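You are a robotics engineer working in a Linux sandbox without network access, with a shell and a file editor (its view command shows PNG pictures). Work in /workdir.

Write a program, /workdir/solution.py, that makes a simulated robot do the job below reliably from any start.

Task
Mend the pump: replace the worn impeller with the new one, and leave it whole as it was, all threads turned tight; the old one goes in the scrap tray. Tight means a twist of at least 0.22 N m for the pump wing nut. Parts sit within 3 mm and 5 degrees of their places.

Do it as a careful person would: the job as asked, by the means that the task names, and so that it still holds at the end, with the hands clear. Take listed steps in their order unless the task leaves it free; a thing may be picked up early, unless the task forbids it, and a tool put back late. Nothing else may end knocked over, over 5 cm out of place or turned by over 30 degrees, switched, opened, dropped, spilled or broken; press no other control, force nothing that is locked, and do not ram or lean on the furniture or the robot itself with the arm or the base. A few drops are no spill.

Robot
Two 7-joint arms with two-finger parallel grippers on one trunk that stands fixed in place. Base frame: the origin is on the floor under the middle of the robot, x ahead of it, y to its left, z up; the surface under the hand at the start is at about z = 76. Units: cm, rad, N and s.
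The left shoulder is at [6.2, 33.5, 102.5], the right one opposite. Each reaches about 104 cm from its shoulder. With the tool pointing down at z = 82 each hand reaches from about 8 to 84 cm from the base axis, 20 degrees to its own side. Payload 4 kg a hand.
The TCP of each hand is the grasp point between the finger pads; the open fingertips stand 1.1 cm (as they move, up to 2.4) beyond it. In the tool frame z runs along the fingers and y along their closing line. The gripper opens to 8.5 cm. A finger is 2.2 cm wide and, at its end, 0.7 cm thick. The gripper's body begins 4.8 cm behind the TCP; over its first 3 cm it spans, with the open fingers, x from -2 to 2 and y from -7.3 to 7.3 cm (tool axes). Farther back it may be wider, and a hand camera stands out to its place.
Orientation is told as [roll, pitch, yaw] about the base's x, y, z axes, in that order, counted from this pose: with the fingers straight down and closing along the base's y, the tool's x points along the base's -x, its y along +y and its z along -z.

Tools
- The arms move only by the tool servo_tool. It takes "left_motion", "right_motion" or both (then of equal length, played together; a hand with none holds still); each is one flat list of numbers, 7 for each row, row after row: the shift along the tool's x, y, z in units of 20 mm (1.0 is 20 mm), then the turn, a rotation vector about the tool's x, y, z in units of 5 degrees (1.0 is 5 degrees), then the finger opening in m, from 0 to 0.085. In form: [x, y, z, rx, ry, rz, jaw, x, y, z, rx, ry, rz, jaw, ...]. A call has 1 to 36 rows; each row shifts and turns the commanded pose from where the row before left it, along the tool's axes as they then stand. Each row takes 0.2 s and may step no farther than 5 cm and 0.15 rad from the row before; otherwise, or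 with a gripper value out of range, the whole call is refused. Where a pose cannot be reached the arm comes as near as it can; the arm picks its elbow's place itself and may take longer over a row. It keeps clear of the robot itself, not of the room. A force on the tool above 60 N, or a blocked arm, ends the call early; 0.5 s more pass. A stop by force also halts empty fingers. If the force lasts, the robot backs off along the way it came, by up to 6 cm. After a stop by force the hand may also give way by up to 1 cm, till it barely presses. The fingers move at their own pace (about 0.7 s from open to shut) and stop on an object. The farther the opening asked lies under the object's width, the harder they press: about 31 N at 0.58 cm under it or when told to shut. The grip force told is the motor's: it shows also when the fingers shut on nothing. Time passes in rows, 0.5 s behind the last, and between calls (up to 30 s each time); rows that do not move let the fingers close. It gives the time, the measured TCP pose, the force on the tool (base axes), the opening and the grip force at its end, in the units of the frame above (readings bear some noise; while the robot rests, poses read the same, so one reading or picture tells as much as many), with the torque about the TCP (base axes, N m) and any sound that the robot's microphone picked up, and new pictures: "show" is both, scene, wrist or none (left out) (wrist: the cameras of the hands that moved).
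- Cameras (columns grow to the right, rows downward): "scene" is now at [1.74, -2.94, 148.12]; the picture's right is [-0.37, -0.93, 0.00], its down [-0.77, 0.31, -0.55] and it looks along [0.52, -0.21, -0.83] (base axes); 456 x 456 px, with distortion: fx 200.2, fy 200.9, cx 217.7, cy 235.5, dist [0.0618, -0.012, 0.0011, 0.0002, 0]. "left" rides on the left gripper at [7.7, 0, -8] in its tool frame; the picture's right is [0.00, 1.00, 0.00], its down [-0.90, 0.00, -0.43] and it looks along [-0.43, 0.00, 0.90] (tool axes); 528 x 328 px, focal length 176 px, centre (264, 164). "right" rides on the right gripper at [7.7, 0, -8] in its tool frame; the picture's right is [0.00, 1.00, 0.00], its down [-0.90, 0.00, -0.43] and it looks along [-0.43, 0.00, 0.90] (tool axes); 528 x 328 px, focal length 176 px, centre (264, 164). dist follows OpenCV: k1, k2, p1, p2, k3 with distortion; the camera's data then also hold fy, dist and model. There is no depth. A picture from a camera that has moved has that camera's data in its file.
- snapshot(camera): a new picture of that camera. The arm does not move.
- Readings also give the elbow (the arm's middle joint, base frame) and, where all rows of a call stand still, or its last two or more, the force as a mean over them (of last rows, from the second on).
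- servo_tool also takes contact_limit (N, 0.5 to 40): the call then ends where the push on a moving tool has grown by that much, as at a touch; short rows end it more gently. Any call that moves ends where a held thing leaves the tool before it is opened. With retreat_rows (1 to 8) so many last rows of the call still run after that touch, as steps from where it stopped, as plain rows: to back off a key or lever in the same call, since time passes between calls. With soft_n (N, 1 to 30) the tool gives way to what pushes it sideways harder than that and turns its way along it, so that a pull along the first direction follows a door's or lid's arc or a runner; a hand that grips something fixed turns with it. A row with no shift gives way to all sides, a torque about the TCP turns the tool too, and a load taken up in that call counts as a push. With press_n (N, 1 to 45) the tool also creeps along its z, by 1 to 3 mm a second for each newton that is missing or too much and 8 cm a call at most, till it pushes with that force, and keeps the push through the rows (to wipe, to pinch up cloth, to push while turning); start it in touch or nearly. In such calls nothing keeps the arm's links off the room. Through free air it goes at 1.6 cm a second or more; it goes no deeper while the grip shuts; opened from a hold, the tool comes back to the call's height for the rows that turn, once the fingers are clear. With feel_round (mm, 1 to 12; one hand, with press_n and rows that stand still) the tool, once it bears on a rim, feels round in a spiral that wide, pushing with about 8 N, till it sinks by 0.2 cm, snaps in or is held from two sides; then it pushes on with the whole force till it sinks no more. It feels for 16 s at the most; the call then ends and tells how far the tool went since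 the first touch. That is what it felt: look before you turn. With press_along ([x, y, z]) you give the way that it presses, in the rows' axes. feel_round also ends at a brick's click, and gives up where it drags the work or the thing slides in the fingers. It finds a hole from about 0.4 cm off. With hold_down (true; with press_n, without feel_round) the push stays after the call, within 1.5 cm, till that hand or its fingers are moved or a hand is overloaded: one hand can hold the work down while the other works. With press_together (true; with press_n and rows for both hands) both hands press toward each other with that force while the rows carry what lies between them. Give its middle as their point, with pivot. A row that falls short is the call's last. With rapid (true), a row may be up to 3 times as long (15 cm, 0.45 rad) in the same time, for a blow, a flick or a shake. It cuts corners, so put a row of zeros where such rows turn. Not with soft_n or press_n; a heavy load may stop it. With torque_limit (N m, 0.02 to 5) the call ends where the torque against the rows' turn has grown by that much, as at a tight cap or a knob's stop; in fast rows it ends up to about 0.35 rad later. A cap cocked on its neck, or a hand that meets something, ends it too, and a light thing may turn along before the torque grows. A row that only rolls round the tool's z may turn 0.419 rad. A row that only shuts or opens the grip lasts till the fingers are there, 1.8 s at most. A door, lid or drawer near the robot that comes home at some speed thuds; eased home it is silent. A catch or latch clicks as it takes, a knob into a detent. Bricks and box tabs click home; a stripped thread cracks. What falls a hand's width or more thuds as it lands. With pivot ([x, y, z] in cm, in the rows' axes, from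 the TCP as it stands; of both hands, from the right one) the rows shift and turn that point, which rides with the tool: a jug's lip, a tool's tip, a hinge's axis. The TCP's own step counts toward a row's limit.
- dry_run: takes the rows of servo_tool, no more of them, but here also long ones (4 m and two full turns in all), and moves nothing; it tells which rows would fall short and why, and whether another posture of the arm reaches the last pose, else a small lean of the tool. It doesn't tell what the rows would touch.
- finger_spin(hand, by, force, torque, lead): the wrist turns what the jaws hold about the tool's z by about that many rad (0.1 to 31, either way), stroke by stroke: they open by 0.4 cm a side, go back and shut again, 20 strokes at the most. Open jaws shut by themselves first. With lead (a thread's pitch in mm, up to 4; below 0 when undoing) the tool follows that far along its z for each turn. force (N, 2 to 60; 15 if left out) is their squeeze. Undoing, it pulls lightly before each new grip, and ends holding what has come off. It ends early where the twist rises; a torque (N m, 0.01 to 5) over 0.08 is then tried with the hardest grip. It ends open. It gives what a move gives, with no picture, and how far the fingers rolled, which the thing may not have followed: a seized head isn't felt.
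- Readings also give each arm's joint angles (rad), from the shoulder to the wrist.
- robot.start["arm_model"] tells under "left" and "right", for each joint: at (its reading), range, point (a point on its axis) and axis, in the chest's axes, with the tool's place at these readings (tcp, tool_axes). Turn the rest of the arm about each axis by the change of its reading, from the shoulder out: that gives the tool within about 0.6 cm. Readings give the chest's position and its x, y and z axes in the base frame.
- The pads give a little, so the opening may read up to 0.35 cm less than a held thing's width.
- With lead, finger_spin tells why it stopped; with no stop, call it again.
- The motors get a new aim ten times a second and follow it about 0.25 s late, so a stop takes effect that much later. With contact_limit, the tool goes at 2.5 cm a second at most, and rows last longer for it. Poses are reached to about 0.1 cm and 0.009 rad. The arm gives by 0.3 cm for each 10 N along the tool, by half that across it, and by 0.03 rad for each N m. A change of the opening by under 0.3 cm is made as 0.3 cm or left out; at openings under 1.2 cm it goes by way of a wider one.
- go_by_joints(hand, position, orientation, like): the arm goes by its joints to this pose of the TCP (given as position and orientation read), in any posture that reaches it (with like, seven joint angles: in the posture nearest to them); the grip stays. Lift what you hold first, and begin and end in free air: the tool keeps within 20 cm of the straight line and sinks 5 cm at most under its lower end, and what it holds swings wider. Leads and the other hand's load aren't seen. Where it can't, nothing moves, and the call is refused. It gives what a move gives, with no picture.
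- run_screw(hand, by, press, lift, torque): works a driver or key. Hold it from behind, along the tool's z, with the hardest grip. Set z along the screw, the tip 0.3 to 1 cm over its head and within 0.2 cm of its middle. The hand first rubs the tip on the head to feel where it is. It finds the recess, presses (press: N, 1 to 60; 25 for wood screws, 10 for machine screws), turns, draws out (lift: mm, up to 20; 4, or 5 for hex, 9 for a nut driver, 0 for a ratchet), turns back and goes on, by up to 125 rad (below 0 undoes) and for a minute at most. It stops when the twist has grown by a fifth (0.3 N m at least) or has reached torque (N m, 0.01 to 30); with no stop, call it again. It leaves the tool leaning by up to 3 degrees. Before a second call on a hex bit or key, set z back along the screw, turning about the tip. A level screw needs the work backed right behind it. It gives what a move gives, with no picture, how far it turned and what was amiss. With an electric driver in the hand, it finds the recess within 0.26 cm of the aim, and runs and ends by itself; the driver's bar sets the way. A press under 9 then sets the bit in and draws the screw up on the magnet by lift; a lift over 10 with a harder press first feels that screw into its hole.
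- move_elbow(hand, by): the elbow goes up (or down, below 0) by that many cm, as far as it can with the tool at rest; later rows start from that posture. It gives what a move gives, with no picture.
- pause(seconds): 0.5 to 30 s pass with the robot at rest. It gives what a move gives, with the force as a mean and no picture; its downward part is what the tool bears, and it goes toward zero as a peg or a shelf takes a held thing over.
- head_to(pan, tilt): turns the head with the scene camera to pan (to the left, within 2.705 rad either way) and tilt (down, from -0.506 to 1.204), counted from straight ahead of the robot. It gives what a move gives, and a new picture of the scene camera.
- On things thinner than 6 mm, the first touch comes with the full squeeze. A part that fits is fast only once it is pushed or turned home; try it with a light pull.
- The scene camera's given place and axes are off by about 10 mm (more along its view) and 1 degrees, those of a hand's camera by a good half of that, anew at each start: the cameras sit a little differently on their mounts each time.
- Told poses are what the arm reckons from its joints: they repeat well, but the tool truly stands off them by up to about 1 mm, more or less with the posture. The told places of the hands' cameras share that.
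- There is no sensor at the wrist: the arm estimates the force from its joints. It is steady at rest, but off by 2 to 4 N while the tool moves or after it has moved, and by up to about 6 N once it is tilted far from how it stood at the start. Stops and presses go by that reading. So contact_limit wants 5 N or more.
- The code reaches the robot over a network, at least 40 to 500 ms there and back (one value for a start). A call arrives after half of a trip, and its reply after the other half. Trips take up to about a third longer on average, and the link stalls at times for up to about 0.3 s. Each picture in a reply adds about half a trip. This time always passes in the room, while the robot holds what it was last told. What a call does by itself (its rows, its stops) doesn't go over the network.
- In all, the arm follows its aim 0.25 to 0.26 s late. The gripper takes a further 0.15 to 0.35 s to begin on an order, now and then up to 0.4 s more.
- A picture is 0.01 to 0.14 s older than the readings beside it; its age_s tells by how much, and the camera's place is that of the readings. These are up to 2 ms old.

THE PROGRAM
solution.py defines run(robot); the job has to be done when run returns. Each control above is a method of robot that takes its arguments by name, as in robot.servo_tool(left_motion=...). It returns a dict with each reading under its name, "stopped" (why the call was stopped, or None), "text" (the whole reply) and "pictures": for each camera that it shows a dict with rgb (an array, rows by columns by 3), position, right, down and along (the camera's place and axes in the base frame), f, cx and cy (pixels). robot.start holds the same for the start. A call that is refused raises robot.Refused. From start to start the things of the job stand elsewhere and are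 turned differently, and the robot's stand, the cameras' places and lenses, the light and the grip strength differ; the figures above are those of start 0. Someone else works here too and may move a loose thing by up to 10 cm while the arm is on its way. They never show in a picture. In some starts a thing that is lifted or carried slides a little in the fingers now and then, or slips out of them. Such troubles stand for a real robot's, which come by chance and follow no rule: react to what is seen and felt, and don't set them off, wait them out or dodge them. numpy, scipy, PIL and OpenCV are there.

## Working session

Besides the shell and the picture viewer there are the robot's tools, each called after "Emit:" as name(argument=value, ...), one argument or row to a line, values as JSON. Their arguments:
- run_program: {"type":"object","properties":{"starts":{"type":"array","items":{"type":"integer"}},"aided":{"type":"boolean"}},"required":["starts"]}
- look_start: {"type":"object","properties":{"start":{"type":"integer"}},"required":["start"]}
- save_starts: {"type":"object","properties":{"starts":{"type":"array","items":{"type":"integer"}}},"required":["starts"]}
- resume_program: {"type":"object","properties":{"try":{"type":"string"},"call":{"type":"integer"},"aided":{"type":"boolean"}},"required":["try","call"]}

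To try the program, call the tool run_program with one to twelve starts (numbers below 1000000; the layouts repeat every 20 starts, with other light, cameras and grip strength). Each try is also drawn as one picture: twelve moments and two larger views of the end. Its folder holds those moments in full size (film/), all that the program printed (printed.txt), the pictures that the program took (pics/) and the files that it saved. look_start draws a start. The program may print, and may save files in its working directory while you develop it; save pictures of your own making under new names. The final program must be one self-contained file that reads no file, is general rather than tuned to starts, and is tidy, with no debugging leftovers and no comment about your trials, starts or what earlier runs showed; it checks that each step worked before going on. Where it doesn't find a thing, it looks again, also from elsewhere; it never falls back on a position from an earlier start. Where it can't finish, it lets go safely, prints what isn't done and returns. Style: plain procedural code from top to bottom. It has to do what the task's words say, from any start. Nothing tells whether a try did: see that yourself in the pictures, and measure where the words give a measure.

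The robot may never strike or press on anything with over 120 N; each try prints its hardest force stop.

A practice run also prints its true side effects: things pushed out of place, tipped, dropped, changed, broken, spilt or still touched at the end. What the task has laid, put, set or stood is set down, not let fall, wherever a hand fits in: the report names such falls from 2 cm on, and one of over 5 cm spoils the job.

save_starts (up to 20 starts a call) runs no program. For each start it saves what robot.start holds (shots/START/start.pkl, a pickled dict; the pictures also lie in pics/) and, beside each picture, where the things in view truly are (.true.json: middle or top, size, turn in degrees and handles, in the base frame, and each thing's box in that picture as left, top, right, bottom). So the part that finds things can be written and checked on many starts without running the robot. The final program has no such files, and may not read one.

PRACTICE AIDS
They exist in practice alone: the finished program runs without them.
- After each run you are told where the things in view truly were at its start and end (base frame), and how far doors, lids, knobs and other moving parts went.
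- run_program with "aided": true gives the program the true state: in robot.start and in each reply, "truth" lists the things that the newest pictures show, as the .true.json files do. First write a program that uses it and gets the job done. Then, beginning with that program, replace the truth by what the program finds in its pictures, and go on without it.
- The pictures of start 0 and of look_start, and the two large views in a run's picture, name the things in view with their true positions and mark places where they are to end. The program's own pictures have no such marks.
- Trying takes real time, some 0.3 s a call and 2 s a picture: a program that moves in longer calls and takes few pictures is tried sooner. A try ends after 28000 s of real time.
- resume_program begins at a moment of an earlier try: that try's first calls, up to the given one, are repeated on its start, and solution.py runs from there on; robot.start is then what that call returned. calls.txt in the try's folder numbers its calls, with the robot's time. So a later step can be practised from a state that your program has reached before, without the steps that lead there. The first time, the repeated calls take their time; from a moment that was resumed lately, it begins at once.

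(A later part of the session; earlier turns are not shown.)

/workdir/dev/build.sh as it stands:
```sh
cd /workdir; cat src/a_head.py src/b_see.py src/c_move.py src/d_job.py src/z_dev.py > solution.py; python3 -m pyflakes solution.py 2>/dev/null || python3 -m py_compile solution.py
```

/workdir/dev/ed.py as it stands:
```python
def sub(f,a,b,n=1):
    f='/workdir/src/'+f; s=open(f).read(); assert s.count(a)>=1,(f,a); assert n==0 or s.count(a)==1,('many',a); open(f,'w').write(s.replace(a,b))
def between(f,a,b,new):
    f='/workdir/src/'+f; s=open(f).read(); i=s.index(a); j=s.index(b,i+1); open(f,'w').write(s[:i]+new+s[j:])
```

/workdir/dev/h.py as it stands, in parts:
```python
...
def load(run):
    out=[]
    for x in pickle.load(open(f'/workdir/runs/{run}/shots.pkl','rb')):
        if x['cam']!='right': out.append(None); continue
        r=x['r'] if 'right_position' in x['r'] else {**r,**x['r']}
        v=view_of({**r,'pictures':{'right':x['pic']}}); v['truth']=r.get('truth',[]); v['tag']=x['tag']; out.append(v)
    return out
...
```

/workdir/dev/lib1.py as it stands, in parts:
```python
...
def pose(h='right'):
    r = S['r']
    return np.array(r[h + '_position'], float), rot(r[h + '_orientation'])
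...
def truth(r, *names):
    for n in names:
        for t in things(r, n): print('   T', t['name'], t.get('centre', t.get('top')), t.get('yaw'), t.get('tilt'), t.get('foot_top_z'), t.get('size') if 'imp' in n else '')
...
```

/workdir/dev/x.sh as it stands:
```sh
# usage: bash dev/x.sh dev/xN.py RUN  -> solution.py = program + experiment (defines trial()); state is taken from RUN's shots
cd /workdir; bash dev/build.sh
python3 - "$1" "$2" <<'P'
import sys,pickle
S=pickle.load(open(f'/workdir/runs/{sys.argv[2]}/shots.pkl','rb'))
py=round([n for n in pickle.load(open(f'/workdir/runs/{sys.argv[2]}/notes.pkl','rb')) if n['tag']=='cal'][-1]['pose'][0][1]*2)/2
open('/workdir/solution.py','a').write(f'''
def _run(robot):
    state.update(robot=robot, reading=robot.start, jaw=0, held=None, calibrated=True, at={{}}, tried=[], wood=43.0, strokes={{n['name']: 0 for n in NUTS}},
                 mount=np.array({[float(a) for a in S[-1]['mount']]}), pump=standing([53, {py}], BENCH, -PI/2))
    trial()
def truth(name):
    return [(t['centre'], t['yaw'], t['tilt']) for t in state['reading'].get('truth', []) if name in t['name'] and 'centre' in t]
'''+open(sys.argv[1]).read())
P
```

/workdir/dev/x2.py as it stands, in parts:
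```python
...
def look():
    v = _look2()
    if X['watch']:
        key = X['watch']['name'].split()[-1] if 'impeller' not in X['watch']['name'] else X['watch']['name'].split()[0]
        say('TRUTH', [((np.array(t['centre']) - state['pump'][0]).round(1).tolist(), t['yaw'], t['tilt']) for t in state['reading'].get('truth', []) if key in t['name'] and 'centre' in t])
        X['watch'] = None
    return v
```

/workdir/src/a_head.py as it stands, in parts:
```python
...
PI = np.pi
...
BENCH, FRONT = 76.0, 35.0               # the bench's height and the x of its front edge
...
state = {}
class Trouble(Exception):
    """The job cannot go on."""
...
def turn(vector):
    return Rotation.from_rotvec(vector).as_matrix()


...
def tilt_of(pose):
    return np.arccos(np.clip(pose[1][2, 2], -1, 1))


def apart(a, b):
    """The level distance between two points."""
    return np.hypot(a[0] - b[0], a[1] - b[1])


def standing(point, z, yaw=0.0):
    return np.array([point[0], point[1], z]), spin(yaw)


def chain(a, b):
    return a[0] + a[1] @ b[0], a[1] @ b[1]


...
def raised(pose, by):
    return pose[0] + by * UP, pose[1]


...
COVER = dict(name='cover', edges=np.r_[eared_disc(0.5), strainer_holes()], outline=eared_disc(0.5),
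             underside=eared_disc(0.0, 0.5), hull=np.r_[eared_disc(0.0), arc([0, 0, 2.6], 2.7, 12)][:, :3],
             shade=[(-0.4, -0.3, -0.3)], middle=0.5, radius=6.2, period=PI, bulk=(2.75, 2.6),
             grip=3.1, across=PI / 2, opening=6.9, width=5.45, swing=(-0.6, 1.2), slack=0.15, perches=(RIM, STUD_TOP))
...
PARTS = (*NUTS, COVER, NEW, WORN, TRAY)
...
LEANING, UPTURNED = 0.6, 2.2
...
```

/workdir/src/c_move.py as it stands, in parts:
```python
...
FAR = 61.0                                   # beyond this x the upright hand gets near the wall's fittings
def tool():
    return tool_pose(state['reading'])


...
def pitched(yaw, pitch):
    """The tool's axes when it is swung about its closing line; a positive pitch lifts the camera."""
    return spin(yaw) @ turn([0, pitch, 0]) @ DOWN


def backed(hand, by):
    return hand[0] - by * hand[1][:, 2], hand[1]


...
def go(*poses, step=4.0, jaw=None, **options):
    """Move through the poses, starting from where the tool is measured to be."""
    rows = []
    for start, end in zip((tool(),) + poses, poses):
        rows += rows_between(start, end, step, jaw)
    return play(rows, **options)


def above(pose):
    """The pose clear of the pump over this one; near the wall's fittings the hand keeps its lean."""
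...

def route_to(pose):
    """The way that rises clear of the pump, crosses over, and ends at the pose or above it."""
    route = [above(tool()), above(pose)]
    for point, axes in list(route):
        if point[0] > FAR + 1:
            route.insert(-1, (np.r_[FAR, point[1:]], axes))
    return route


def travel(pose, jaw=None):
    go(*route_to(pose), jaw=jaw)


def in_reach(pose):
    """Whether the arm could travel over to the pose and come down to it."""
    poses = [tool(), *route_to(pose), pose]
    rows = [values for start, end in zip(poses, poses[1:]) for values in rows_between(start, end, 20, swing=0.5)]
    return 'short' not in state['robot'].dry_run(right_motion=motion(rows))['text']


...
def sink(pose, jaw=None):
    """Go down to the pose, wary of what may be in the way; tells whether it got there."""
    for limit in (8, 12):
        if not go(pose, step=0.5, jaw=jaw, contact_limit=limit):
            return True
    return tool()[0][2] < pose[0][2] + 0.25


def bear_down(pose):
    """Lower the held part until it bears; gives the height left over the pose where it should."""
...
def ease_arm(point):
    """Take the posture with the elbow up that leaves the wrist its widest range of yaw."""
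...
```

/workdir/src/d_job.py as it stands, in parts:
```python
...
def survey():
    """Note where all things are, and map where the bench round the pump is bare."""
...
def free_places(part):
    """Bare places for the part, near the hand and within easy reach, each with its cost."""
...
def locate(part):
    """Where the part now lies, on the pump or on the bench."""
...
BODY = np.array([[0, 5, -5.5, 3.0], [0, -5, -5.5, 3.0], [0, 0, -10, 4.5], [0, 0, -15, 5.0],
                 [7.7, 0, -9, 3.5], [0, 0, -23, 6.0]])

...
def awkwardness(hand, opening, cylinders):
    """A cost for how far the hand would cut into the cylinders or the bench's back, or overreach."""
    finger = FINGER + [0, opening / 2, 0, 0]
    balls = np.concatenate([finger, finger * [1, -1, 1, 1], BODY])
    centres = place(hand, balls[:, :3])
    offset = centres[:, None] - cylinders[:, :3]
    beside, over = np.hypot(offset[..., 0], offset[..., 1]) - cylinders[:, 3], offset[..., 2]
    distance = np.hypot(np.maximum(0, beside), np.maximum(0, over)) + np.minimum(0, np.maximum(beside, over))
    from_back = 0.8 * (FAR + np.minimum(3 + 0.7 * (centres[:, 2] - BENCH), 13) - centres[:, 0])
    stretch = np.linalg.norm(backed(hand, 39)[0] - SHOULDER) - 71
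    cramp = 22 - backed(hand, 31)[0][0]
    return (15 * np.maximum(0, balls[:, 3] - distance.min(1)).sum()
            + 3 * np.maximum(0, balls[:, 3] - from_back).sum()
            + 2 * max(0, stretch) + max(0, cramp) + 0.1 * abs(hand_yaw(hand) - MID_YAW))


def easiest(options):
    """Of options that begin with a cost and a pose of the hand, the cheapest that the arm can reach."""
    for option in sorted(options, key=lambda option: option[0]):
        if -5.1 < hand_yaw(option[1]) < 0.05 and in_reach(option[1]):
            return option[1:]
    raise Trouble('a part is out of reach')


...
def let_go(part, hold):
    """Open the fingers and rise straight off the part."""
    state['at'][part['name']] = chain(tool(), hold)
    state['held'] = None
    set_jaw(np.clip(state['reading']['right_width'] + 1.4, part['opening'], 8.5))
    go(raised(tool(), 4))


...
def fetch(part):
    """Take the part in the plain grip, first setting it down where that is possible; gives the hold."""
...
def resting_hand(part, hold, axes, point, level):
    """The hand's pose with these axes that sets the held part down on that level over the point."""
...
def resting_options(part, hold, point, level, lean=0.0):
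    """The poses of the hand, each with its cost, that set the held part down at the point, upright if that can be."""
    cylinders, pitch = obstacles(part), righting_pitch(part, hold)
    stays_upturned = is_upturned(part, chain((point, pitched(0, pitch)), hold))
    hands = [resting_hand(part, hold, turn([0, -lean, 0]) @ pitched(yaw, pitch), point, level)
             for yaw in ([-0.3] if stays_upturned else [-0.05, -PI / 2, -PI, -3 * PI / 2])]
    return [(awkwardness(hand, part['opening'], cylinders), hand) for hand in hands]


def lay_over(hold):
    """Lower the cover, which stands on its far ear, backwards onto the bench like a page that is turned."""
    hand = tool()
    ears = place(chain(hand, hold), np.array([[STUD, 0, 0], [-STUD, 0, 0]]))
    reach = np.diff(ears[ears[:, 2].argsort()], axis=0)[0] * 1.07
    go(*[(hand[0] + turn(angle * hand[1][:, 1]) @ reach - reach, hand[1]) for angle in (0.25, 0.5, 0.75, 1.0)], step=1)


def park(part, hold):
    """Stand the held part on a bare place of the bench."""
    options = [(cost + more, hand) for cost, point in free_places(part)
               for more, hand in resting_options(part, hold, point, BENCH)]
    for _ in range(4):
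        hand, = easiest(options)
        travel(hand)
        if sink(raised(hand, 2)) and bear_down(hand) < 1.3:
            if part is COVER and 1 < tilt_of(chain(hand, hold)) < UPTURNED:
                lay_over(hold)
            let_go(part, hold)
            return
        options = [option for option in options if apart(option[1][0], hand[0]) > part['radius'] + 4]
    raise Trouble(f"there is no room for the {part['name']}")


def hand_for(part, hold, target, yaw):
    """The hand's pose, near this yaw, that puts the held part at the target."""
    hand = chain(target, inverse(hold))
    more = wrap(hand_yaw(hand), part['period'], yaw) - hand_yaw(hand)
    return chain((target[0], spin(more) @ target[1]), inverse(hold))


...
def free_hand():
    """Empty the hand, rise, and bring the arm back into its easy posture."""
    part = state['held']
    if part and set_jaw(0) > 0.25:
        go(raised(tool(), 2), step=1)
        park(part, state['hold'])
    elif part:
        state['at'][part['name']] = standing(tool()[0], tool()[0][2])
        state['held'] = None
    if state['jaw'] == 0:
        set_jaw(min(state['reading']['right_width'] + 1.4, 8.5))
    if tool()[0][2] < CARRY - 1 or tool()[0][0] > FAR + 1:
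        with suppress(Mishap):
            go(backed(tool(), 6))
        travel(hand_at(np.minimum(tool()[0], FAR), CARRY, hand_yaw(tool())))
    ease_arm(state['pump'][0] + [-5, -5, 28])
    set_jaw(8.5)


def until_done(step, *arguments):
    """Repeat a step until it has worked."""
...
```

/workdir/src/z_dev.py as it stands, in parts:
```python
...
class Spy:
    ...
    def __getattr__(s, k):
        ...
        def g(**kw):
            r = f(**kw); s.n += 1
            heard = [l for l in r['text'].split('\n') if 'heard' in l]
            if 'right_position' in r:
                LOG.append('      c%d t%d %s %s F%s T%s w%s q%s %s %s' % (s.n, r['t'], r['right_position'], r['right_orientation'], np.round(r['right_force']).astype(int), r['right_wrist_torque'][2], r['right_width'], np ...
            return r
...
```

```bash
cd /workdir; for s in 1 14 6 9; do echo "=== $s"; grep -v '^      c' runs/031_start$s/log.txt | grep -E 'MISHAP|TRUTH|TROUBLE|impeller.* 1[0-9][0-9]\.[0-9] q0.[4-9]' | sed -E 's/MISHAP [a-z_]+ //; s/ impeller//; s/(FORCED [^]]*\]).*/\1/' | cut -c1-110 | head -48; done
```

```text
=== 1
522 FORCED new at [ -5.7 -12.8  21. ]
532 TRUTH [([-6.2, -17.9, 1.4], -139.0, 0)]
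745 FORCED worn at [ -1.6 -10.6  21. ]
756 TRUTH []
848 the fingers do not get round the worn [48.55, -46.06, 84.19] 4.2
934 FORCED worn at [  2.  -11.8  21. ]
946 TRUTH [([9.0, -7.3, 1.4], 85.0, 0)]
1089 FORCED new at [-5.4 10.5 21. ]
1100 TRUTH [([-6.4, 9.9, 1.4], 160.0, 0)]
1409 FORCED new at [-9.  17.5 14.6]
1421 TRUTH [([-9.3, 17.5, 1.4], 60.0, 0)]
=== 14
508 FORCED new at [ -6.4 -12.3  21. ]
520 TRUTH [([-4.6, -8.1, 1.4], -89.0, 180)]
537    spot #26 new [ 48.4  -30.67  78.8 ] -26.8 180.0 q0.90
539    spot #27 new [ 48.37 -30.67  78.8 ] -21.6 180.0 q0.90
649 FORCED new at [-1.8  3.5 21. ]
662 TRUTH [([-1.1, 2.2, 14.9], -94.0, 2)]
784 FORCED worn at [ -3.4 -10.7  21. ]
796 TRUTH []
940 FORCED new at [-9.  17.6 21. ]
952 TRUTH []
980    spot #60 new [ 42.05 -10.38  78.8 ] -7.9 180.0 q0.90
982    spot #61 new [ 42.06 -10.38  78.8 ] -10.9 180.0 q0.90
1010 stopped in row 31 (right hand): the arm was blocked; the commanded pos [44.21, 18.17, 83.11] 7.03
1011 stopped in row 1 (right hand): the arm was blocked; the commanded pose [44.04, 18.18, 83.24] 7.03
1023 stopped in row 32 (right hand): the arm was blocked; the commanded pos [44.35, 18.06, 82.77] 7.03
1035 stopped in row 32 (right hand): the arm was blocked (forearm on someth [44.36, 18.02, 83.07] 7.03
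1036 stopped in row 1 (right hand): the arm was blocked; the commanded pose [44.37, 18.14, 83.41] 7.03
1037 stopped in row 1 (right hand): the arm was blocked; the commanded pose [44.06, 18.32, 84.8] 7.03
1050 stopped in row 31 (right hand): the arm was blocked (forearm on someth [44.37, 17.95, 82.38] 7.03
1052 stopped in row 1 (right hand): the arm was blocked (forearm on somethi [43.78, 18.14, 83.54] 7.03
1065 stopped in row 31 (right hand): the arm was blocked; the commanded pos [44.28, 18.02, 82.59] 7.03
1065 TROUBLE a step failed again and again
    say('TROUBLE', t); print(t); look()
=== 6
508 FORCED worn at [ 3.6 -8.4 21. ]
520 TRUTH [([2.8, -9.3, 1.4], 164.0, 180)]
533    spot #24 worn [ 55.73 -31.97  78.8 ] 25.7 179.9 q0.86
535    spot #25 worn [ 55.75 -31.94  78.8 ] 23.9 179.9 q0.84
679 FORCED new at [-1.6 -9.9 21. ]
692 TRUTH [([-9.7, -21.3, 1.4], -141.0, 0)]
804 FORCED new at [ 0.5 -3.8 21. ]
816 TRUTH [([-0.2, -1.1, 14.2], 154.0, 34)]
987 the fingers do not get round the worn [44.02, -50.17, 84.06] 4.22
1033 FORCED worn at [ -1.6 -10.4  21. ]
1048 TRUTH []
1059    spot #61 worn [ 52.22 -35.23  78.8 ] 6.7 180.0 q0.73
1062    spot #62 worn [ 52.26 -35.    78.8 ] -1.8 180.0 q0.86
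1286 FORCED worn at [ 4.  -9.4 21. ]
1298 TRUTH [([15.2, -16.8, 1.8], -166.0, 0)]
1454 FORCED new at [  2.  -13.3  21. ]
1467 TRUTH [([2.1, -14.6, 1.4], 78.0, 0)]
1565 FORCED new at [  1.7 -11.3  21. ]
1577 TRUTH [([11.3, -16.6, 3.5], 55.0, 4)]
1818 FORCED worn at [ 2.5 -5.6 21. ]
1828 TRUTH [([5.4, -18.8, 1.4], -106.0, 0)]
1935 FORCED new at [  1.5 -13.4  21. ]
1948 TRUTH [([0.8, -12.7, 1.4], -174.0, 0)]
2049 FORCED new at [  1.7 -11.4  21. ]
2061 TRUTH [([7.2, -12.8, 1.4], -66.0, 180)]
2099    spot #136 new [ 60.25 -35.49  78.8 ] -5.2 180.0 q0.90
2101    spot #137 new [ 60.22 -35.5   78.8 ] -3.8 180.0 q0.90
2279 FORCED worn at [ -3.4 -10.3  21. ]
2291 TRUTH [([-3.2, -14.5, 1.4], -141.0, 0)]
=== 9
581 FORCED new at [-3.9  7.  21. ]
596 TRUTH [([-2.6, 4.4, 15.6], 82.0, 12)]
697 FORCED worn at [  0.1 -10.6  21. ]
707 TRUTH []
719    spot #39 worn [ 47.36 -25.25  78.8 ] 27.5 180.0 q0.84
721    spot #40 worn [ 47.52 -25.26  78.8 ] 12.5 179.9 q0.80
1166 TROUBLE a step failed again and again
```

```bash
cd /workdir; grep -v '^      c' runs/031_start9/log.txt | tail -7; grep -v '^      c' runs/031_start1/log.txt | grep -B3 -A3 '^848 MIS' | cut -c1-120; grep -v '^      c' runs/031_start6/log.txt | grep -B3 -A3 '^987 MIS' | cut -c1-120; grep -B2 '^1010 MIS' runs/031_start14/log.txt | cut -c1-150
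python3 - <<'EOF'
import pickle
for run,t in (('031_start1',848),('031_start6',987)):
    S=pickle.load(open(f'/workdir/runs/{run}/shots.pkl','rb'))
    for s in S:
        if t-25<s['r']['t']<t+15: print(run,round(s['r']['t']),[x['centre'] for x in s['r'].get('truth',[]) if 'worn' in x['name']])
EOF
```

```text
1120    sits #64 worn impeller [ 53.39 -17.54  88.19] -85.6 0.6 q0.68
1131    spot #65 worn impeller [ 52.96 -17.55  87.31] -88.4 0.0 q0.64
1140    spot #66 worn impeller [ 53.   -17.56  87.33] -88.6 0.0 q0.66
1161 seat worn impeller 0 0.03
1166    spot #67 pump [ 53.   -17.58  89.41] -89.1 0.1 q0.95
1166    sits #67 worn impeller [ 53.52 -17.55  88.36] -85.5 0.6 q0.68
1166 TROUBLE a step failed again and again
803    spot #46 worn impeller [ 50.39 -26.68  76.12] -14.2 0.8 q0.64
836    spot #47 worn impeller [ 48.54 -46.02  76.  ] 58.4 0.0 q0.84
848    spot #48 worn impeller [ 48.54 -46.02  76.  ] 58.4 0.0 q0.00
848 MISHAP install the fingers do not get round the worn impeller [48.55, -46.06, 84.19] 4.2
858    spot #49 pump [ 53.04 -17.57  89.5 ] -89.1 0.1 q0.92
862    spot #50 worn impeller [ 40.56 -40.08  76.  ] 61.5 0.0 q0.78
875    spot #51 worn impeller [ 40.65 -40.03  76.07] 61.3 0.1 q0.79
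941    spot #53 worn impeller [ 67.76 -41.44  76.08] -64.2 0.3 q0.84
976    spot #54 worn impeller [ 44.03 -50.25  76.  ] -59.0 0.0 q0.83
987    spot #55 worn impeller [ 44.03 -50.25  76.  ] -59.0 0.0 q0.00
987 MISHAP install the fingers do not get round the worn impeller [44.02, -50.17, 84.06] 4.22
999    spot #56 pump [ 52.96 -22.59  89.43] -89.9 0.0 q0.93
1004    spot #57 worn impeller [ 49.39 -46.98  76.  ] -57.8 0.0 q0.79
1016    spot #58 worn impeller [ 49.43 -46.94  76.04] -58.0 0.1 q0.79
      c481 t1004 [44.48, 17.81, 96.99] [0.001, -0.002, -1.569] F[-2  2 -1] T-0.01 w7.03 q[ 0.8 -0.4  0.5]  
      c482 t1010 [44.21, 18.17, 83.11] [0.108, 1.323, -1.452] F[-1  0  6] T-0.39 w7.03 q[-0.2 -1.3  1.3] stopped in row 31 (right hand): the arm was b
1010 MISHAP put_in_new_impeller stopped in row 31 (right hand): the arm was blocked; the commanded pos [44.21, 18.17, 83.11] 7.03
031_start1 836 [[48.5, -46.0, 77.4]]
031_start1 848 [[40.6, -40.0, 77.4]]
031_start1 858 [[40.6, -40.0, 77.4]]
031_start1 863 [[40.6, -40.0, 77.4]]
031_start6 976 [[44.1, -50.2, 77.4]]
031_start6 987 [[49.4, -46.9, 77.4]]
031_start6 1000 [[49.4, -46.9, 77.4]]
```

```bash
cd /workdir; python3 - <<'EOF'
exec(open('/workdir/dev/ed.py').read())
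f='d_job.py'
sub(f,"[7.7, 0, -9, 3.5], [0, 0, -23, 6.0]])","[7.7, 0, -9, 3.5], [0, 0, -23, 6.0], [0, 0, -31, 8.0], [0, 0, -39, 9.0]])")
between(f,'def park(','def hand_for','''def park(part, hold):
    """Stand the held part on a bare place of the bench."""
    options = [(cost + more, hand) for cost, point in free_places(part)
               for more, hand in resting_options(part, hold, point, BENCH)]
    for _ in range(4):
        hand, = easiest([option for option in options
                         if all(apart(option[1][0], point) > part['radius'] + 4 for point, _ in state['tried'])])
        state['tried'].append(hand)
        travel(hand)
        if sink(raised(hand, 2)) and bear_down(hand) < 1.3:
            if part is COVER and 1 < tilt_of(chain(hand, hold)) < UPTURNED:
                lay_over(hold)
            let_go(part, hold)
            return
    raise Trouble(f"there is no room for the {part['name']}")


''')
sub(f,'''    state['at'][part['name']] = chain(tool(), hold)
    state['held'] = None
''','''    state['at'][part['name']] = chain(tool(), hold)
    state.update(held=None, tried=[])
''')
sub(f,'''        state['at'][part['name']] = standing(tool()[0], tool()[0][2])
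        state['held'] = None
''','''        state['at'][part['name']] = standing(tool()[0], tool()[0][2])
        state.update(held=None, tried=[])
''')
sub(f,'''    hands = [resting_hand(part, hold, turn([0, -lean, 0]) @ pitched(yaw, pitch), point, level)
             for yaw in ([-0.3] if stays_upturned else [-0.05, -PI / 2, -PI, -3 * PI / 2])]
''','''    yaws = [-0.3] if stays_upturned else np.arange(-0.02, -5, -PI / 4 if pitch > 0.6 else -PI / 2)
    hands = [resting_hand(part, hold, turn([0, -lean, 0]) @ pitched(yaw, pitch), point, level) for yaw in yaws]
''')
sub(f,'''        go(raised(tool(), 2), step=1)
        park(part, state['hold'])''','''        with suppress(Mishap):
            go(raised(tool(), 2), step=1)
        park(part, state['hold'])''')
EOF
grep -n "tried" src/d_job.py; grep -n "^1216\|^1235" runs/029_start14/calls.txt | head -2; sed -n '1,3p' runs/029_start14/calls.txt; grep -n -E '^(782|794) ' runs/029_start14/log.txt; grep -B1 '^782 MISHAP' runs/029_start14/log.txt | cut -c1-100; grep -B1 '^1010 MISHAP' runs/031_start14/log.txt | cut -c1-30;  grep -B1 '^940 MISHAP' runs/031_start14/log.txt | cut -c1-100; grep -E ' (781|782|783)\.[0-9]' runs/029_start14/calls.txt | head
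```

```text
296:    state.update(held=None, tried=[])
303:    pose, failed = locate(part), list(state['tried'])
306:        state['tried'].append(hand)
333:    state.update(held=part, hold=(hold[0] * [1, 0, 1], hold[1]), tried=[])
381:                         if all(apart(option[1][0], point) > part['radius'] + 4 for point, _ in state['tried'])])
382:        state['tried'].append(hand)
448:        state.update(held=None, tried=[])
695:                 tried=[], strokes={nut['name']: 0 for nut in NUTS})
1 5.4 s servo_tool
2 17.7 s go_by_joints
3 18.9 s servo_tool
440:782 MISHAP put_on_cover FORCED cover at [-0.5  7.  21. ] [53.16, -22.42, 96.99] 6.96
447:794 TRUTH [([-6.3, 20.6, 1.3], -107.0, 180)]
448:794    spot #50 cover [ 52.99 -22.54  89.5 ] -89.9 0.0 q0.00
      c380 t782 [53.16, -22.42, 96.99] [-0.002, -0.002, -3.133] F[-2  0  0] T0.08 w6.96 q[ 0.2 -0.1 
782 MISHAP put_on_cover FORCED cover at [-0.5  7.  21. ] [53.16, -22.42, 96.99] 6.96
      c482 t1010 [44.21, 18.17
1010 MISHAP put_in_new_impelle
      c458 t940 [45.46, -7.88, 97.01] [0.002, 0.002, -2.358] F[-3 -1 -1] T-0.05 w3.74 q[ 0.4 -0.3  0
940 MISHAP put_in_new_impeller FORCED new impeller at [-9.  17.6 21. ] [45.46, -7.88, 97.01] 3.74
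379 781.0 s servo_tool
380 782.0 s servo_tool
381 783.7 s servo_tool
```

```bash
cd /workdir; cat > dev/x6.py <<'EOF'
def trial():
    global find
    r = state['reading']; state.update(jaw=r['right_width']); here = standing(tool()[0], tool()[0][2])
    for p in PARTS: state['at'][p['name']] = standing([53, 60], BENCH)
    go(raised(tool(), 8), jaw=8.5); ease_arm(state['pump'][0] + [-5, -5, 28])
    f = find; find = lambda part, *a: standing([53, 60], BENCH)
    survey(); find = f
    for p, xy in zip(PARTS, AT): state['at'][p['name']] = here if xy is None else standing(xy, xy[2] if len(xy) > 2 else BENCH)
    part = PARTS[AT.index(None)]
    until_done(lambda: (park(part, fetch(part)), True)[1])
    free_hand(); print(locate(part)[0], truth(part['name'].split()[0]))
EOF
python3 - <<'EOF'
import pickle
for run,t in (('029_start14',782),('031_start14',940)):
    S=pickle.load(open(f'/workdir/runs/{run}/shots.pkl','rb')); seen={}
    for s in S:
        if t<s['r']['t']<t+80:
            for x in s['r'].get('truth',[]):
                if 'centre' in x and any(k in x['name'] for k in ('nut','cover','imp','tray')): seen[(x['name'],round(x['centre'][1]))]=x['centre']
    print(run,list(seen.items()))
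EOF
```

```text
029_start14 [(('new impeller', -23), [53.0, -22.6, 88.7]), (('strainer cover', -2), [46.7, -1.9, 77.3]), (('pump wing nut', -8), [55.7, -8.3, 76.7]), (('pump wing nut', -31), [46.8, -31.4, 76.7]), (('worn impeller', -45), [60.3, -45.3, 77.8]), (('scrap tray', -45), [60.4, -45.3, 77.1])]
031_start14 []
```

```bash
cd /workdir; bash dev/x.sh dev/x6.py 029_start14; echo "AT=[(46.8,-31.4),(55.7,-8.3),None,(53,-22.5,87.3),(60.3,-45.3),(60.4,-45.3)]" >> solution.py
```

```text
(no output)
```

Emit:
resume_program(
  try="029_start14",
  call=380,
  aided=true,
)

```text
start 14: the program ran to its end; ended at 1012 s after 94 calls; force stops 0; side effects: none; picture: runs/032_start14/film.png
truly, at the start (base frame, cm): new impeller middle [45.4, -37.3, 77.4], turned 45.0 degrees; strainer cover middle [53.0, -22.5, 90.8], turned -90.0 degrees; pump wing nut middle [53.0, -15.7, 90.9], turned -90.0 degrees; pump wing nut middle [53.0, -29.3, 90.9], turned -90.0 degrees; scrap tray top [60.4, -45.3, 76.4], turned -83.0 degrees; spare sump pump middle [54.3, -22.5, 83.4], turned -90.0 degrees; labels drawer middle [75.6, 4.3, 123.9], slid to 0.0 (shut 0.0, open 11.2); pump leaflet middle [73.0, 0.1, 89.3], turned -90.0 degrees; can press ram middle [78.8, -30.0, 121.1], slid to -0.0 (shut 0.0, open 13.0); dill drawer middle [75.6, 4.3, 136.3], slid to -0.0 (shut 0.0, open 11.2)
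truly, at the end (base frame, cm): new impeller middle [53.0, -22.6, 88.7], turned -30.0 degrees; strainer cover middle [47.5, 14.6, 77.3], turned 89.0 degrees; pump wing nut middle [55.7, -8.3, 76.7], turned -40.0 degrees; pump wing nut middle [46.8, -31.4, 76.7], turned 165.0 degrees; scrap tray top [60.4, -45.3, 76.4], turned -83.0 degrees; pump leaflet middle [73.0, 0.1, 89.3], turned -90.0 degrees; oily rag middle [58.0, 38.9, 76.7], its own corners [[45.7, 50.1, 76.5], [45.9, 29.3, 76.3], [69.6, 27.0, 76.3], [70.2, 50.7, 76.5]], 85% lying open; plant label middle [74.2, 7.0, 122.8], turned -87.0 degrees; plant label middle [74.2, 4.0, 122.8], turned -92.0 degrees; labels drawer middle [75.6, 4.3, 123.9], slid to 0.0 (shut 0.0, open 11.2); spare sump pump middle [54.3, -22.6, 83.4], turned -90.0 degrees; seed tin middle [73.3, 5.6, 129.6], turned -90.0 degrees; zinnia drawer middle [75.6, 4.3, 130.1], slid to 0.0 (shut 0.0, open 11.2)
truly, parts that move: labels drawer slides from 0 (shut) to 112 (open) mm: 0 at the start, 0 to 0 on the way, 0 at the end; can press ram slides from 0 (shut) to 130 (open) mm: -0 at the start, -0 to -0 on the way, -0 at the end; dill drawer slides from 0 (shut) to 112 (open) mm: -0 at the start, -0 to -0 on the way, -0 at the end; boot dryer timer dial turns from 0 (shut) to 120 (open) degrees: 0 at the start, 0 to 0 on the way, 0 at the end; zinnia drawer slides from 0 (shut) to 112 (open) mm: 0 at the start, 0 to 0 on the way, 0 at the end
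[47.39 14.58 75.97] [([47.5, 14.6, 77.3], 89.0, 0)]
```

```bash
cd /workdir; grep -v '^      c' runs/032_start14/log.txt | grep -v q0.00 | cut -c1-140; bash dev/x.sh dev/x6.py 031_start14; echo "AT=[(49.1,-46),(51,-6.4),(51,5.6),None,(60.3,-45.3),(60.4,-45.3)]" >> solution.py
```

```text
791    spot #0 scrap tray [ 60.52 -45.76  75.98] -82.8 0.0 q0.75
791    spot #0 new impeller [ 54.12 -22.82  83.09] 24.1 17.9 q0.58
848    spot #8 cover [48.54 -3.71 78.43] 76.4 172.4 q0.47
853    spot #9 cover [46.68 -1.93 78.6 ] 73.2 178.6 q0.85
893    spot #10 cover [47.39 14.47 78.57] -17.7 180.0 q0.88
896    spot #11 cover [47.38 14.47 78.57] -17.6 180.0 q0.84
933 MISHAP <lambda> stopped in row 16 (right hand): the held thing left the tool; the comm [41.78, 8.99, 82.07] 0.0
961    spot #12 cover [47.05 14.13 75.97] 42.6 0.0 q0.98
974    spot #13 cover [47.1  14.12 75.99] 42.5 0.0 q0.98
982    held #14 cover [47.15 14.02 79.98] 42.6 0.2 q0.98
1012    spot #15 cover [47.39 14.58 75.97] 88.9 0.0 q1.00
```

Emit:
resume_program(
  try="031_start14",
  call=458,
  aided=true,
)

```text
start 14: the program ran to its end; ended at 1114 s after 75 calls; force stops 0; side effects: none; picture: runs/033_start14/film.png
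truly, at the start (base frame, cm): new impeller middle [45.4, -37.3, 77.4], turned 45.0 degrees; strainer cover middle [53.0, -22.5, 90.8], turned -90.0 degrees; pump wing nut middle [53.0, -15.7, 90.9], turned -90.0 degrees; pump wing nut middle [53.0, -29.3, 90.9], turned -90.0 degrees; scrap tray top [60.4, -45.3, 76.4], turned -83.0 degrees; spare sump pump middle [54.3, -22.5, 83.4], turned -90.0 degrees; labels drawer middle [75.6, 4.3, 123.9], slid to 0.0 (shut 0.0, open 11.2); pump leaflet middle [73.0, 0.1, 89.3], turned -90.0 degrees; can press ram middle [78.8, -30.0, 121.1], slid to -0.0 (shut 0.0, open 13.0); dill drawer middle [75.6, 4.3, 136.3], slid to -0.0 (shut 0.0, open 11.2)
truly, at the end (base frame, cm): new impeller middle [44.0, -38.5, 77.4], turned 179.0 degrees; strainer cover middle [51.0, 5.6, 77.3], turned -90.0 degrees; pump wing nut middle [51.0, -6.4, 76.9], turned 179.0 degrees; pump wing nut middle [49.1, -46.0, 76.9], turned 180.0 degrees; worn impeller middle [60.4, -45.3, 77.8], turned -121.0 degrees; scrap tray top [60.4, -45.3, 76.4], turned -83.0 degrees; spare sump pump middle [54.3, -22.5, 83.4], turned -90.0 degrees; scrap tray middle [60.4, -45.3, 77.1], turned -83.0 degrees; oily rag middle [58.0, 38.9, 76.7], its own corners [[45.7, 50.1, 76.5], [45.9, 29.3, 76.3], [69.6, 27.0, 76.3], [70.2, 50.7, 76.5]], 85% lying open; can press ram middle [78.8, -30.0, 121.1], slid to -0.0 (shut 0.0, open 13.0)
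truly, parts that move: labels drawer slides from 0 (shut) to 112 (open) mm: 0 at the start, 0 to 0 on the way, 0 at the end; can press ram slides from 0 (shut) to 130 (open) mm: -0 at the start, -0 to -0 on the way, -0 at the end; dill drawer slides from 0 (shut) to 112 (open) mm: -0 at the start, -0 to -0 on the way, -0 at the end; boot dryer timer dial turns from 0 (shut) to 120 (open) degrees: 0 at the start, 0 to 0 on the way, 0 at the end
[ 44.04 -38.58  76.  ] [([44.0, -38.5, 77.4], 179.0, 0)]
```

```bash
cd /workdir; grep -v '^      c' runs/033_start14/log.txt | grep -v q0.00 | cut -c1-140
```

```text
949    spot #0 scrap tray [ 60.37 -45.74  75.98] -83.1 0.0 q0.75
949    spot #0 new impeller [ 42.08 -10.42  78.8 ] -3.6 180.0 q0.90
985    spot #3 new impeller [ 42.04 -10.38  78.8 ] 26.3 180.0 q0.90
987    spot #4 new impeller [ 42.07 -10.37  78.8 ] 30.9 180.0 q0.90
1021 MISHAP <lambda> stopped in row 11 (right hand): the arm was blocked (forearm on someth [45.09, -37.69, 80.53] 7.18
1052    spot #5 new impeller [ 44.44 -50.76  76.  ] -58.9 0.1 q0.93
1063    spot #6 new impeller [ 44.38 -50.67  75.99] -59.1 0.1 q0.86
1074    spot #7 new impeller [ 44.36 -50.7   75.99] -59.2 0.1 q0.86
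1084    held #8 new impeller [ 44.34 -50.64  80.03] -59.3 0.4 q0.76
1114    spot #9 new impeller [ 44.04 -38.58  76.  ] -120.5 0.0 q0.90
```

```bash
cd /workdir; grep -B4 -A8 '^1021 MIS' runs/033_start14/log.txt | cut -c1-165; ls runs/033_start14/film | tr '\n' ' '; ls runs/031_start14/film | tr '\n' ' '; python3 - <<'EOF'
import cv2,glob
f=sorted(glob.glob('/workdir/runs/031_start14/film/*'))
for x in f[-4:]: print(x,cv2.imread(x).shape)
im=cv2.imread('/workdir/runs/031_start14/film.png'); print(im.shape); h=im.shape[0]; cv2.imwrite('/workdir/dev/a.png',cv2.resize(im[h//2:],None,fx=0.75,fy=0.75,interpolation=cv2.INTER_AREA))
EOF
```

```text
      c26 t1008 [44.82, -5.27, 85.36] [0.003, -0.698, -2.081] F[-1  0 -2] T0.05 w7.18 q[ 0.7 -0.2  0.2]  
      c28 t1012 [44.97, -37.7, 97.02] [-0.003, 0.0, -2.377] F[-1  0  0] T0.0 w7.18 q[-0.2 -0.2  0.8]  
      c29 t1018 [44.95, -37.67, 81.5] [0.002, 1.351, -2.372] F[-4 -1 -2] T-0.11 w7.18 q[-1.6 -0.8  3. ]  
      c30 t1021 [45.09, -37.69, 80.53] [0.11, 1.337, -2.255] F[-5 -1  0] T-0.49 w7.18 q[-1.7 -0.9  2.7] stopped in row 11 (right hand): the arm was blocked (forearm 
1021 MISHAP <lambda> stopped in row 11 (right hand): the arm was blocked (forearm on someth [45.09, -37.69, 80.53] 7.18
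      c31 t1022 [45.16, -37.92, 80.46] [0.115, 1.335, -2.253] F[-4 -3  0] T-0.05 w7.18 q[-1.7 -0.9  2.7]  
      c32 t1023 [45.11, -37.88, 82.47] [0.115, 1.335, -2.252] F[-4 -3 -1] T-0.38 w7.18 q[-1.7 -1.   2.7]  
      c34 t1027 [44.86, -50.2, 96.93] [0.0, 0.007, -2.382] F[-1  2  0] T-0.02 w7.18 q[-0.4 -0.   1.2]  
      c35 t1034 [44.83, -50.15, 81.59] [-0.016, 1.34, -2.389] F[-4 -2  1] T-0.12 w7.18 q[-1.5 -0.5  2.8]  
      c36 t1037 [44.9, -50.08, 79.47] [0.018, 1.352, -2.356] F[-2 -4  1] T0.28 w7.18 q[-1.5 -0.5  2.8] stopped in row 13 (right hand): the force on the tool changed 
      c37 t1038 [44.9, -50.08, 79.47] [0.018, 1.352, -2.356] F[-2 -4  0] T0.29 w8.51 q[-1.5 -0.5  2.8]  
      c38 t1039 [44.91, -50.07, 83.44] [0.018, 1.349, -2.354] F[-5 -3  0] T-0.2 w8.51 q[-1.5 -0.5  2.8]  
      c39 t1040 [40.68, -54.26, 84.75] [0.018, 1.351, -2.356] F[-2 -3 -1] T0.12 w8.51 q[-1.6 -0.4  2.7]  
00_0s.png 01_51s.png 02_88s.png 03_115s.png 04_174s.png 05_258s.png 06_368s.png 07_511s.png 08_706s.png 09_830s.png 10_970s.png 11_1114s.png 00_0s.png 01_51s.png 02_74s.png 03_115s.png 04_174s.png 05_258s.png 06_326s.png 07_461s.png 08_636s.png 09_830s.png 10_921s.png 11_1066s.png /workdir/runs/031_start14/film/08_636s.png (400, 640, 3)
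/workdir/runs/031_start14/film/09_830s.png (400, 640, 3)
/workdir/runs/031_start14/film/10_921s.png (400, 640, 3)
/workdir/runs/031_start14/film/11_1066s.png (400, 640, 3)
(1000, 1280, 3)
```

View /workdir/dev/a.png

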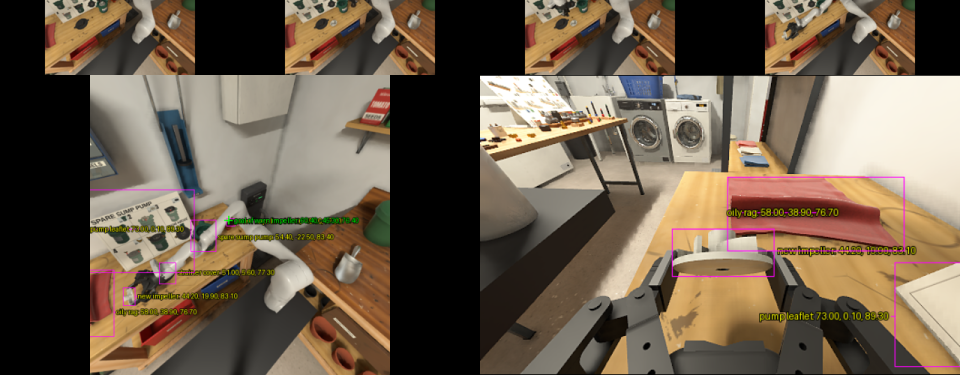

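```bash
cd /workdir; python3 - <<'EOF'
exec(open('/workdir/dev/ed.py').read())
f='c_move.py'
between(f,'def route_to','def in_reach','''def is_flat(hand):
    return hand[1][2, 2] > -0.65


def route_to(pose):
    """The way that rises clear of the pump, crosses over, and ends at the pose or above it."""
    route = [above(tool()), above(pose)]
    for point, axes in list(route):
        if point[0] > FAR + 1:
            route.insert(-1, (np.r_[FAR, point[1:]], axes))
    return route + [(route[-1][0], pose[1])] * int(is_flat(pose))


def travel(pose, jaw=None):
    """Follow the route; before a hand that lies flat comes down, the elbow is lifted out of the way."""
    go(*route_to(pose), jaw=jaw)
    if is_flat(pose):
        state['reading'] = state['robot'].move_elbow(hand='right', by=30)


''')
f='d_job.py'
sub(f,'''    cramp = 22 - backed(hand, 31)[0][0]
''','''    wrist = backed(hand, 31)[0]
    cramp = max(22 - wrist[0], -45 - wrist[1]) * is_flat(hand)
''')
sub('z_dev.py',"np.round(r['right_joint angles'], 1)[[0, 2, 6]]","np.round(r['right_elbow']).astype(int)")
EOF
bash dev/x.sh dev/x6.py 031_start14; echo "AT=[(49.1,-46),(51,-6.4),(51,5.6),None,(60.3,-45.3),(60.4,-45.3)]" >> solution.py
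```

```text
(no output)
```

Emit:
resume_program(
  try="031_start14",
  call=458,
  aided=true,
)

```text
start 14: the program ran to its end; ended at 1083 s after 59 calls; force stops 0; side effects: none; picture: runs/034_start14/film.png
truly, at the start (base frame, cm): new impeller middle [45.4, -37.3, 77.4], turned 45.0 degrees; strainer cover middle [53.0, -22.5, 90.8], turned -90.0 degrees; pump wing nut middle [53.0, -15.7, 90.9], turned -90.0 degrees; pump wing nut middle [53.0, -29.3, 90.9], turned -90.0 degrees; scrap tray top [60.4, -45.3, 76.4], turned -83.0 degrees; spare sump pump middle [54.3, -22.5, 83.4], turned -90.0 degrees; labels drawer middle [75.6, 4.3, 123.9], slid to 0.0 (shut 0.0, open 11.2); pump leaflet middle [73.0, 0.1, 89.3], turned -90.0 degrees; can press ram middle [78.8, -30.0, 121.1], slid to -0.0 (shut 0.0, open 13.0); dill drawer middle [75.6, 4.3, 136.3], slid to -0.0 (shut 0.0, open 11.2)
truly, at the end (base frame, cm): new impeller middle [44.5, 16.5, 77.4], turned 119.0 degrees; strainer cover middle [51.0, 5.6, 77.3], turned -90.0 degrees; pump wing nut middle [51.0, -6.4, 76.9], turned 179.0 degrees; oily rag middle [58.0, 38.9, 76.7], its own corners [[45.7, 50.1, 76.5], [45.9, 29.3, 76.3], [69.6, 27.0, 76.3], [70.2, 50.7, 76.5]], 85% lying open; pump leaflet middle [73.0, 0.1, 89.3], turned -90.0 degrees; plant label middle [74.2, 7.0, 122.8], turned -87.0 degrees; plant label middle [74.2, 4.0, 122.8], turned -92.0 degrees; labels drawer middle [75.6, 4.3, 123.9], slid to 0.0 (shut 0.0, open 11.2); spare sump pump middle [54.3, -22.5, 83.4], turned -90.0 degrees; seed tin middle [73.3, 5.6, 129.6], turned -90.0 degrees
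truly, parts that move: labels drawer slides from 0 (shut) to 112 (open) mm: 0 at the start, 0 to 0 on the way, 0 at the end; can press ram slides from 0 (shut) to 130 (open) mm: -0 at the start, -0 to -0 on the way, -0 at the end; dill drawer slides from 0 (shut) to 112 (open) mm: -0 at the start, -0 to -0 on the way, -0 at the end
[44.42 16.49 76.  ] [([44.5, 16.5, 77.4], 119.0, 0)]
```

```bash
cd /workdir; grep -E 'MISH|\] \[[-0-9.]+, 1\.[0-9]+,' runs/034_start14/log.txt | cut -c1-140
```

```text
      c29 t1013 [45.4, 17.46, 97.02] [0.0, 1.351, -2.375] F[-2 -3  1] T-0.05 w7.1 q[  5   0 129]  
      c30 t1015 [45.45, 17.45, 97.05] [0.002, 1.353, -2.369] F[-3 -2  1] T-0.13 w7.1 q[ 18  -8 134]  
      c31 t1022 [45.52, 17.44, 81.23] [0.011, 1.342, -2.37] F[-4 -2  0] T-0.15 w7.1 q[ 23   2 119]  
      c32 t1026 [45.54, 17.43, 79.38] [-0.001, 1.356, -2.38] F[-3 -3  0] T0.07 w7.1 q[ 23   2 117] stopped in row 12 (right hand): the force
      c33 t1027 [45.54, 17.43, 79.38] [-0.001, 1.356, -2.38] F[-3 -3  0] T0.09 w8.47 q[ 23   2 117]  
      c34 t1028 [45.43, 17.42, 83.38] [-0.002, 1.354, -2.379] F[-3 -2  0] T-0.28 w8.51 q[ 23   1 121]  
```

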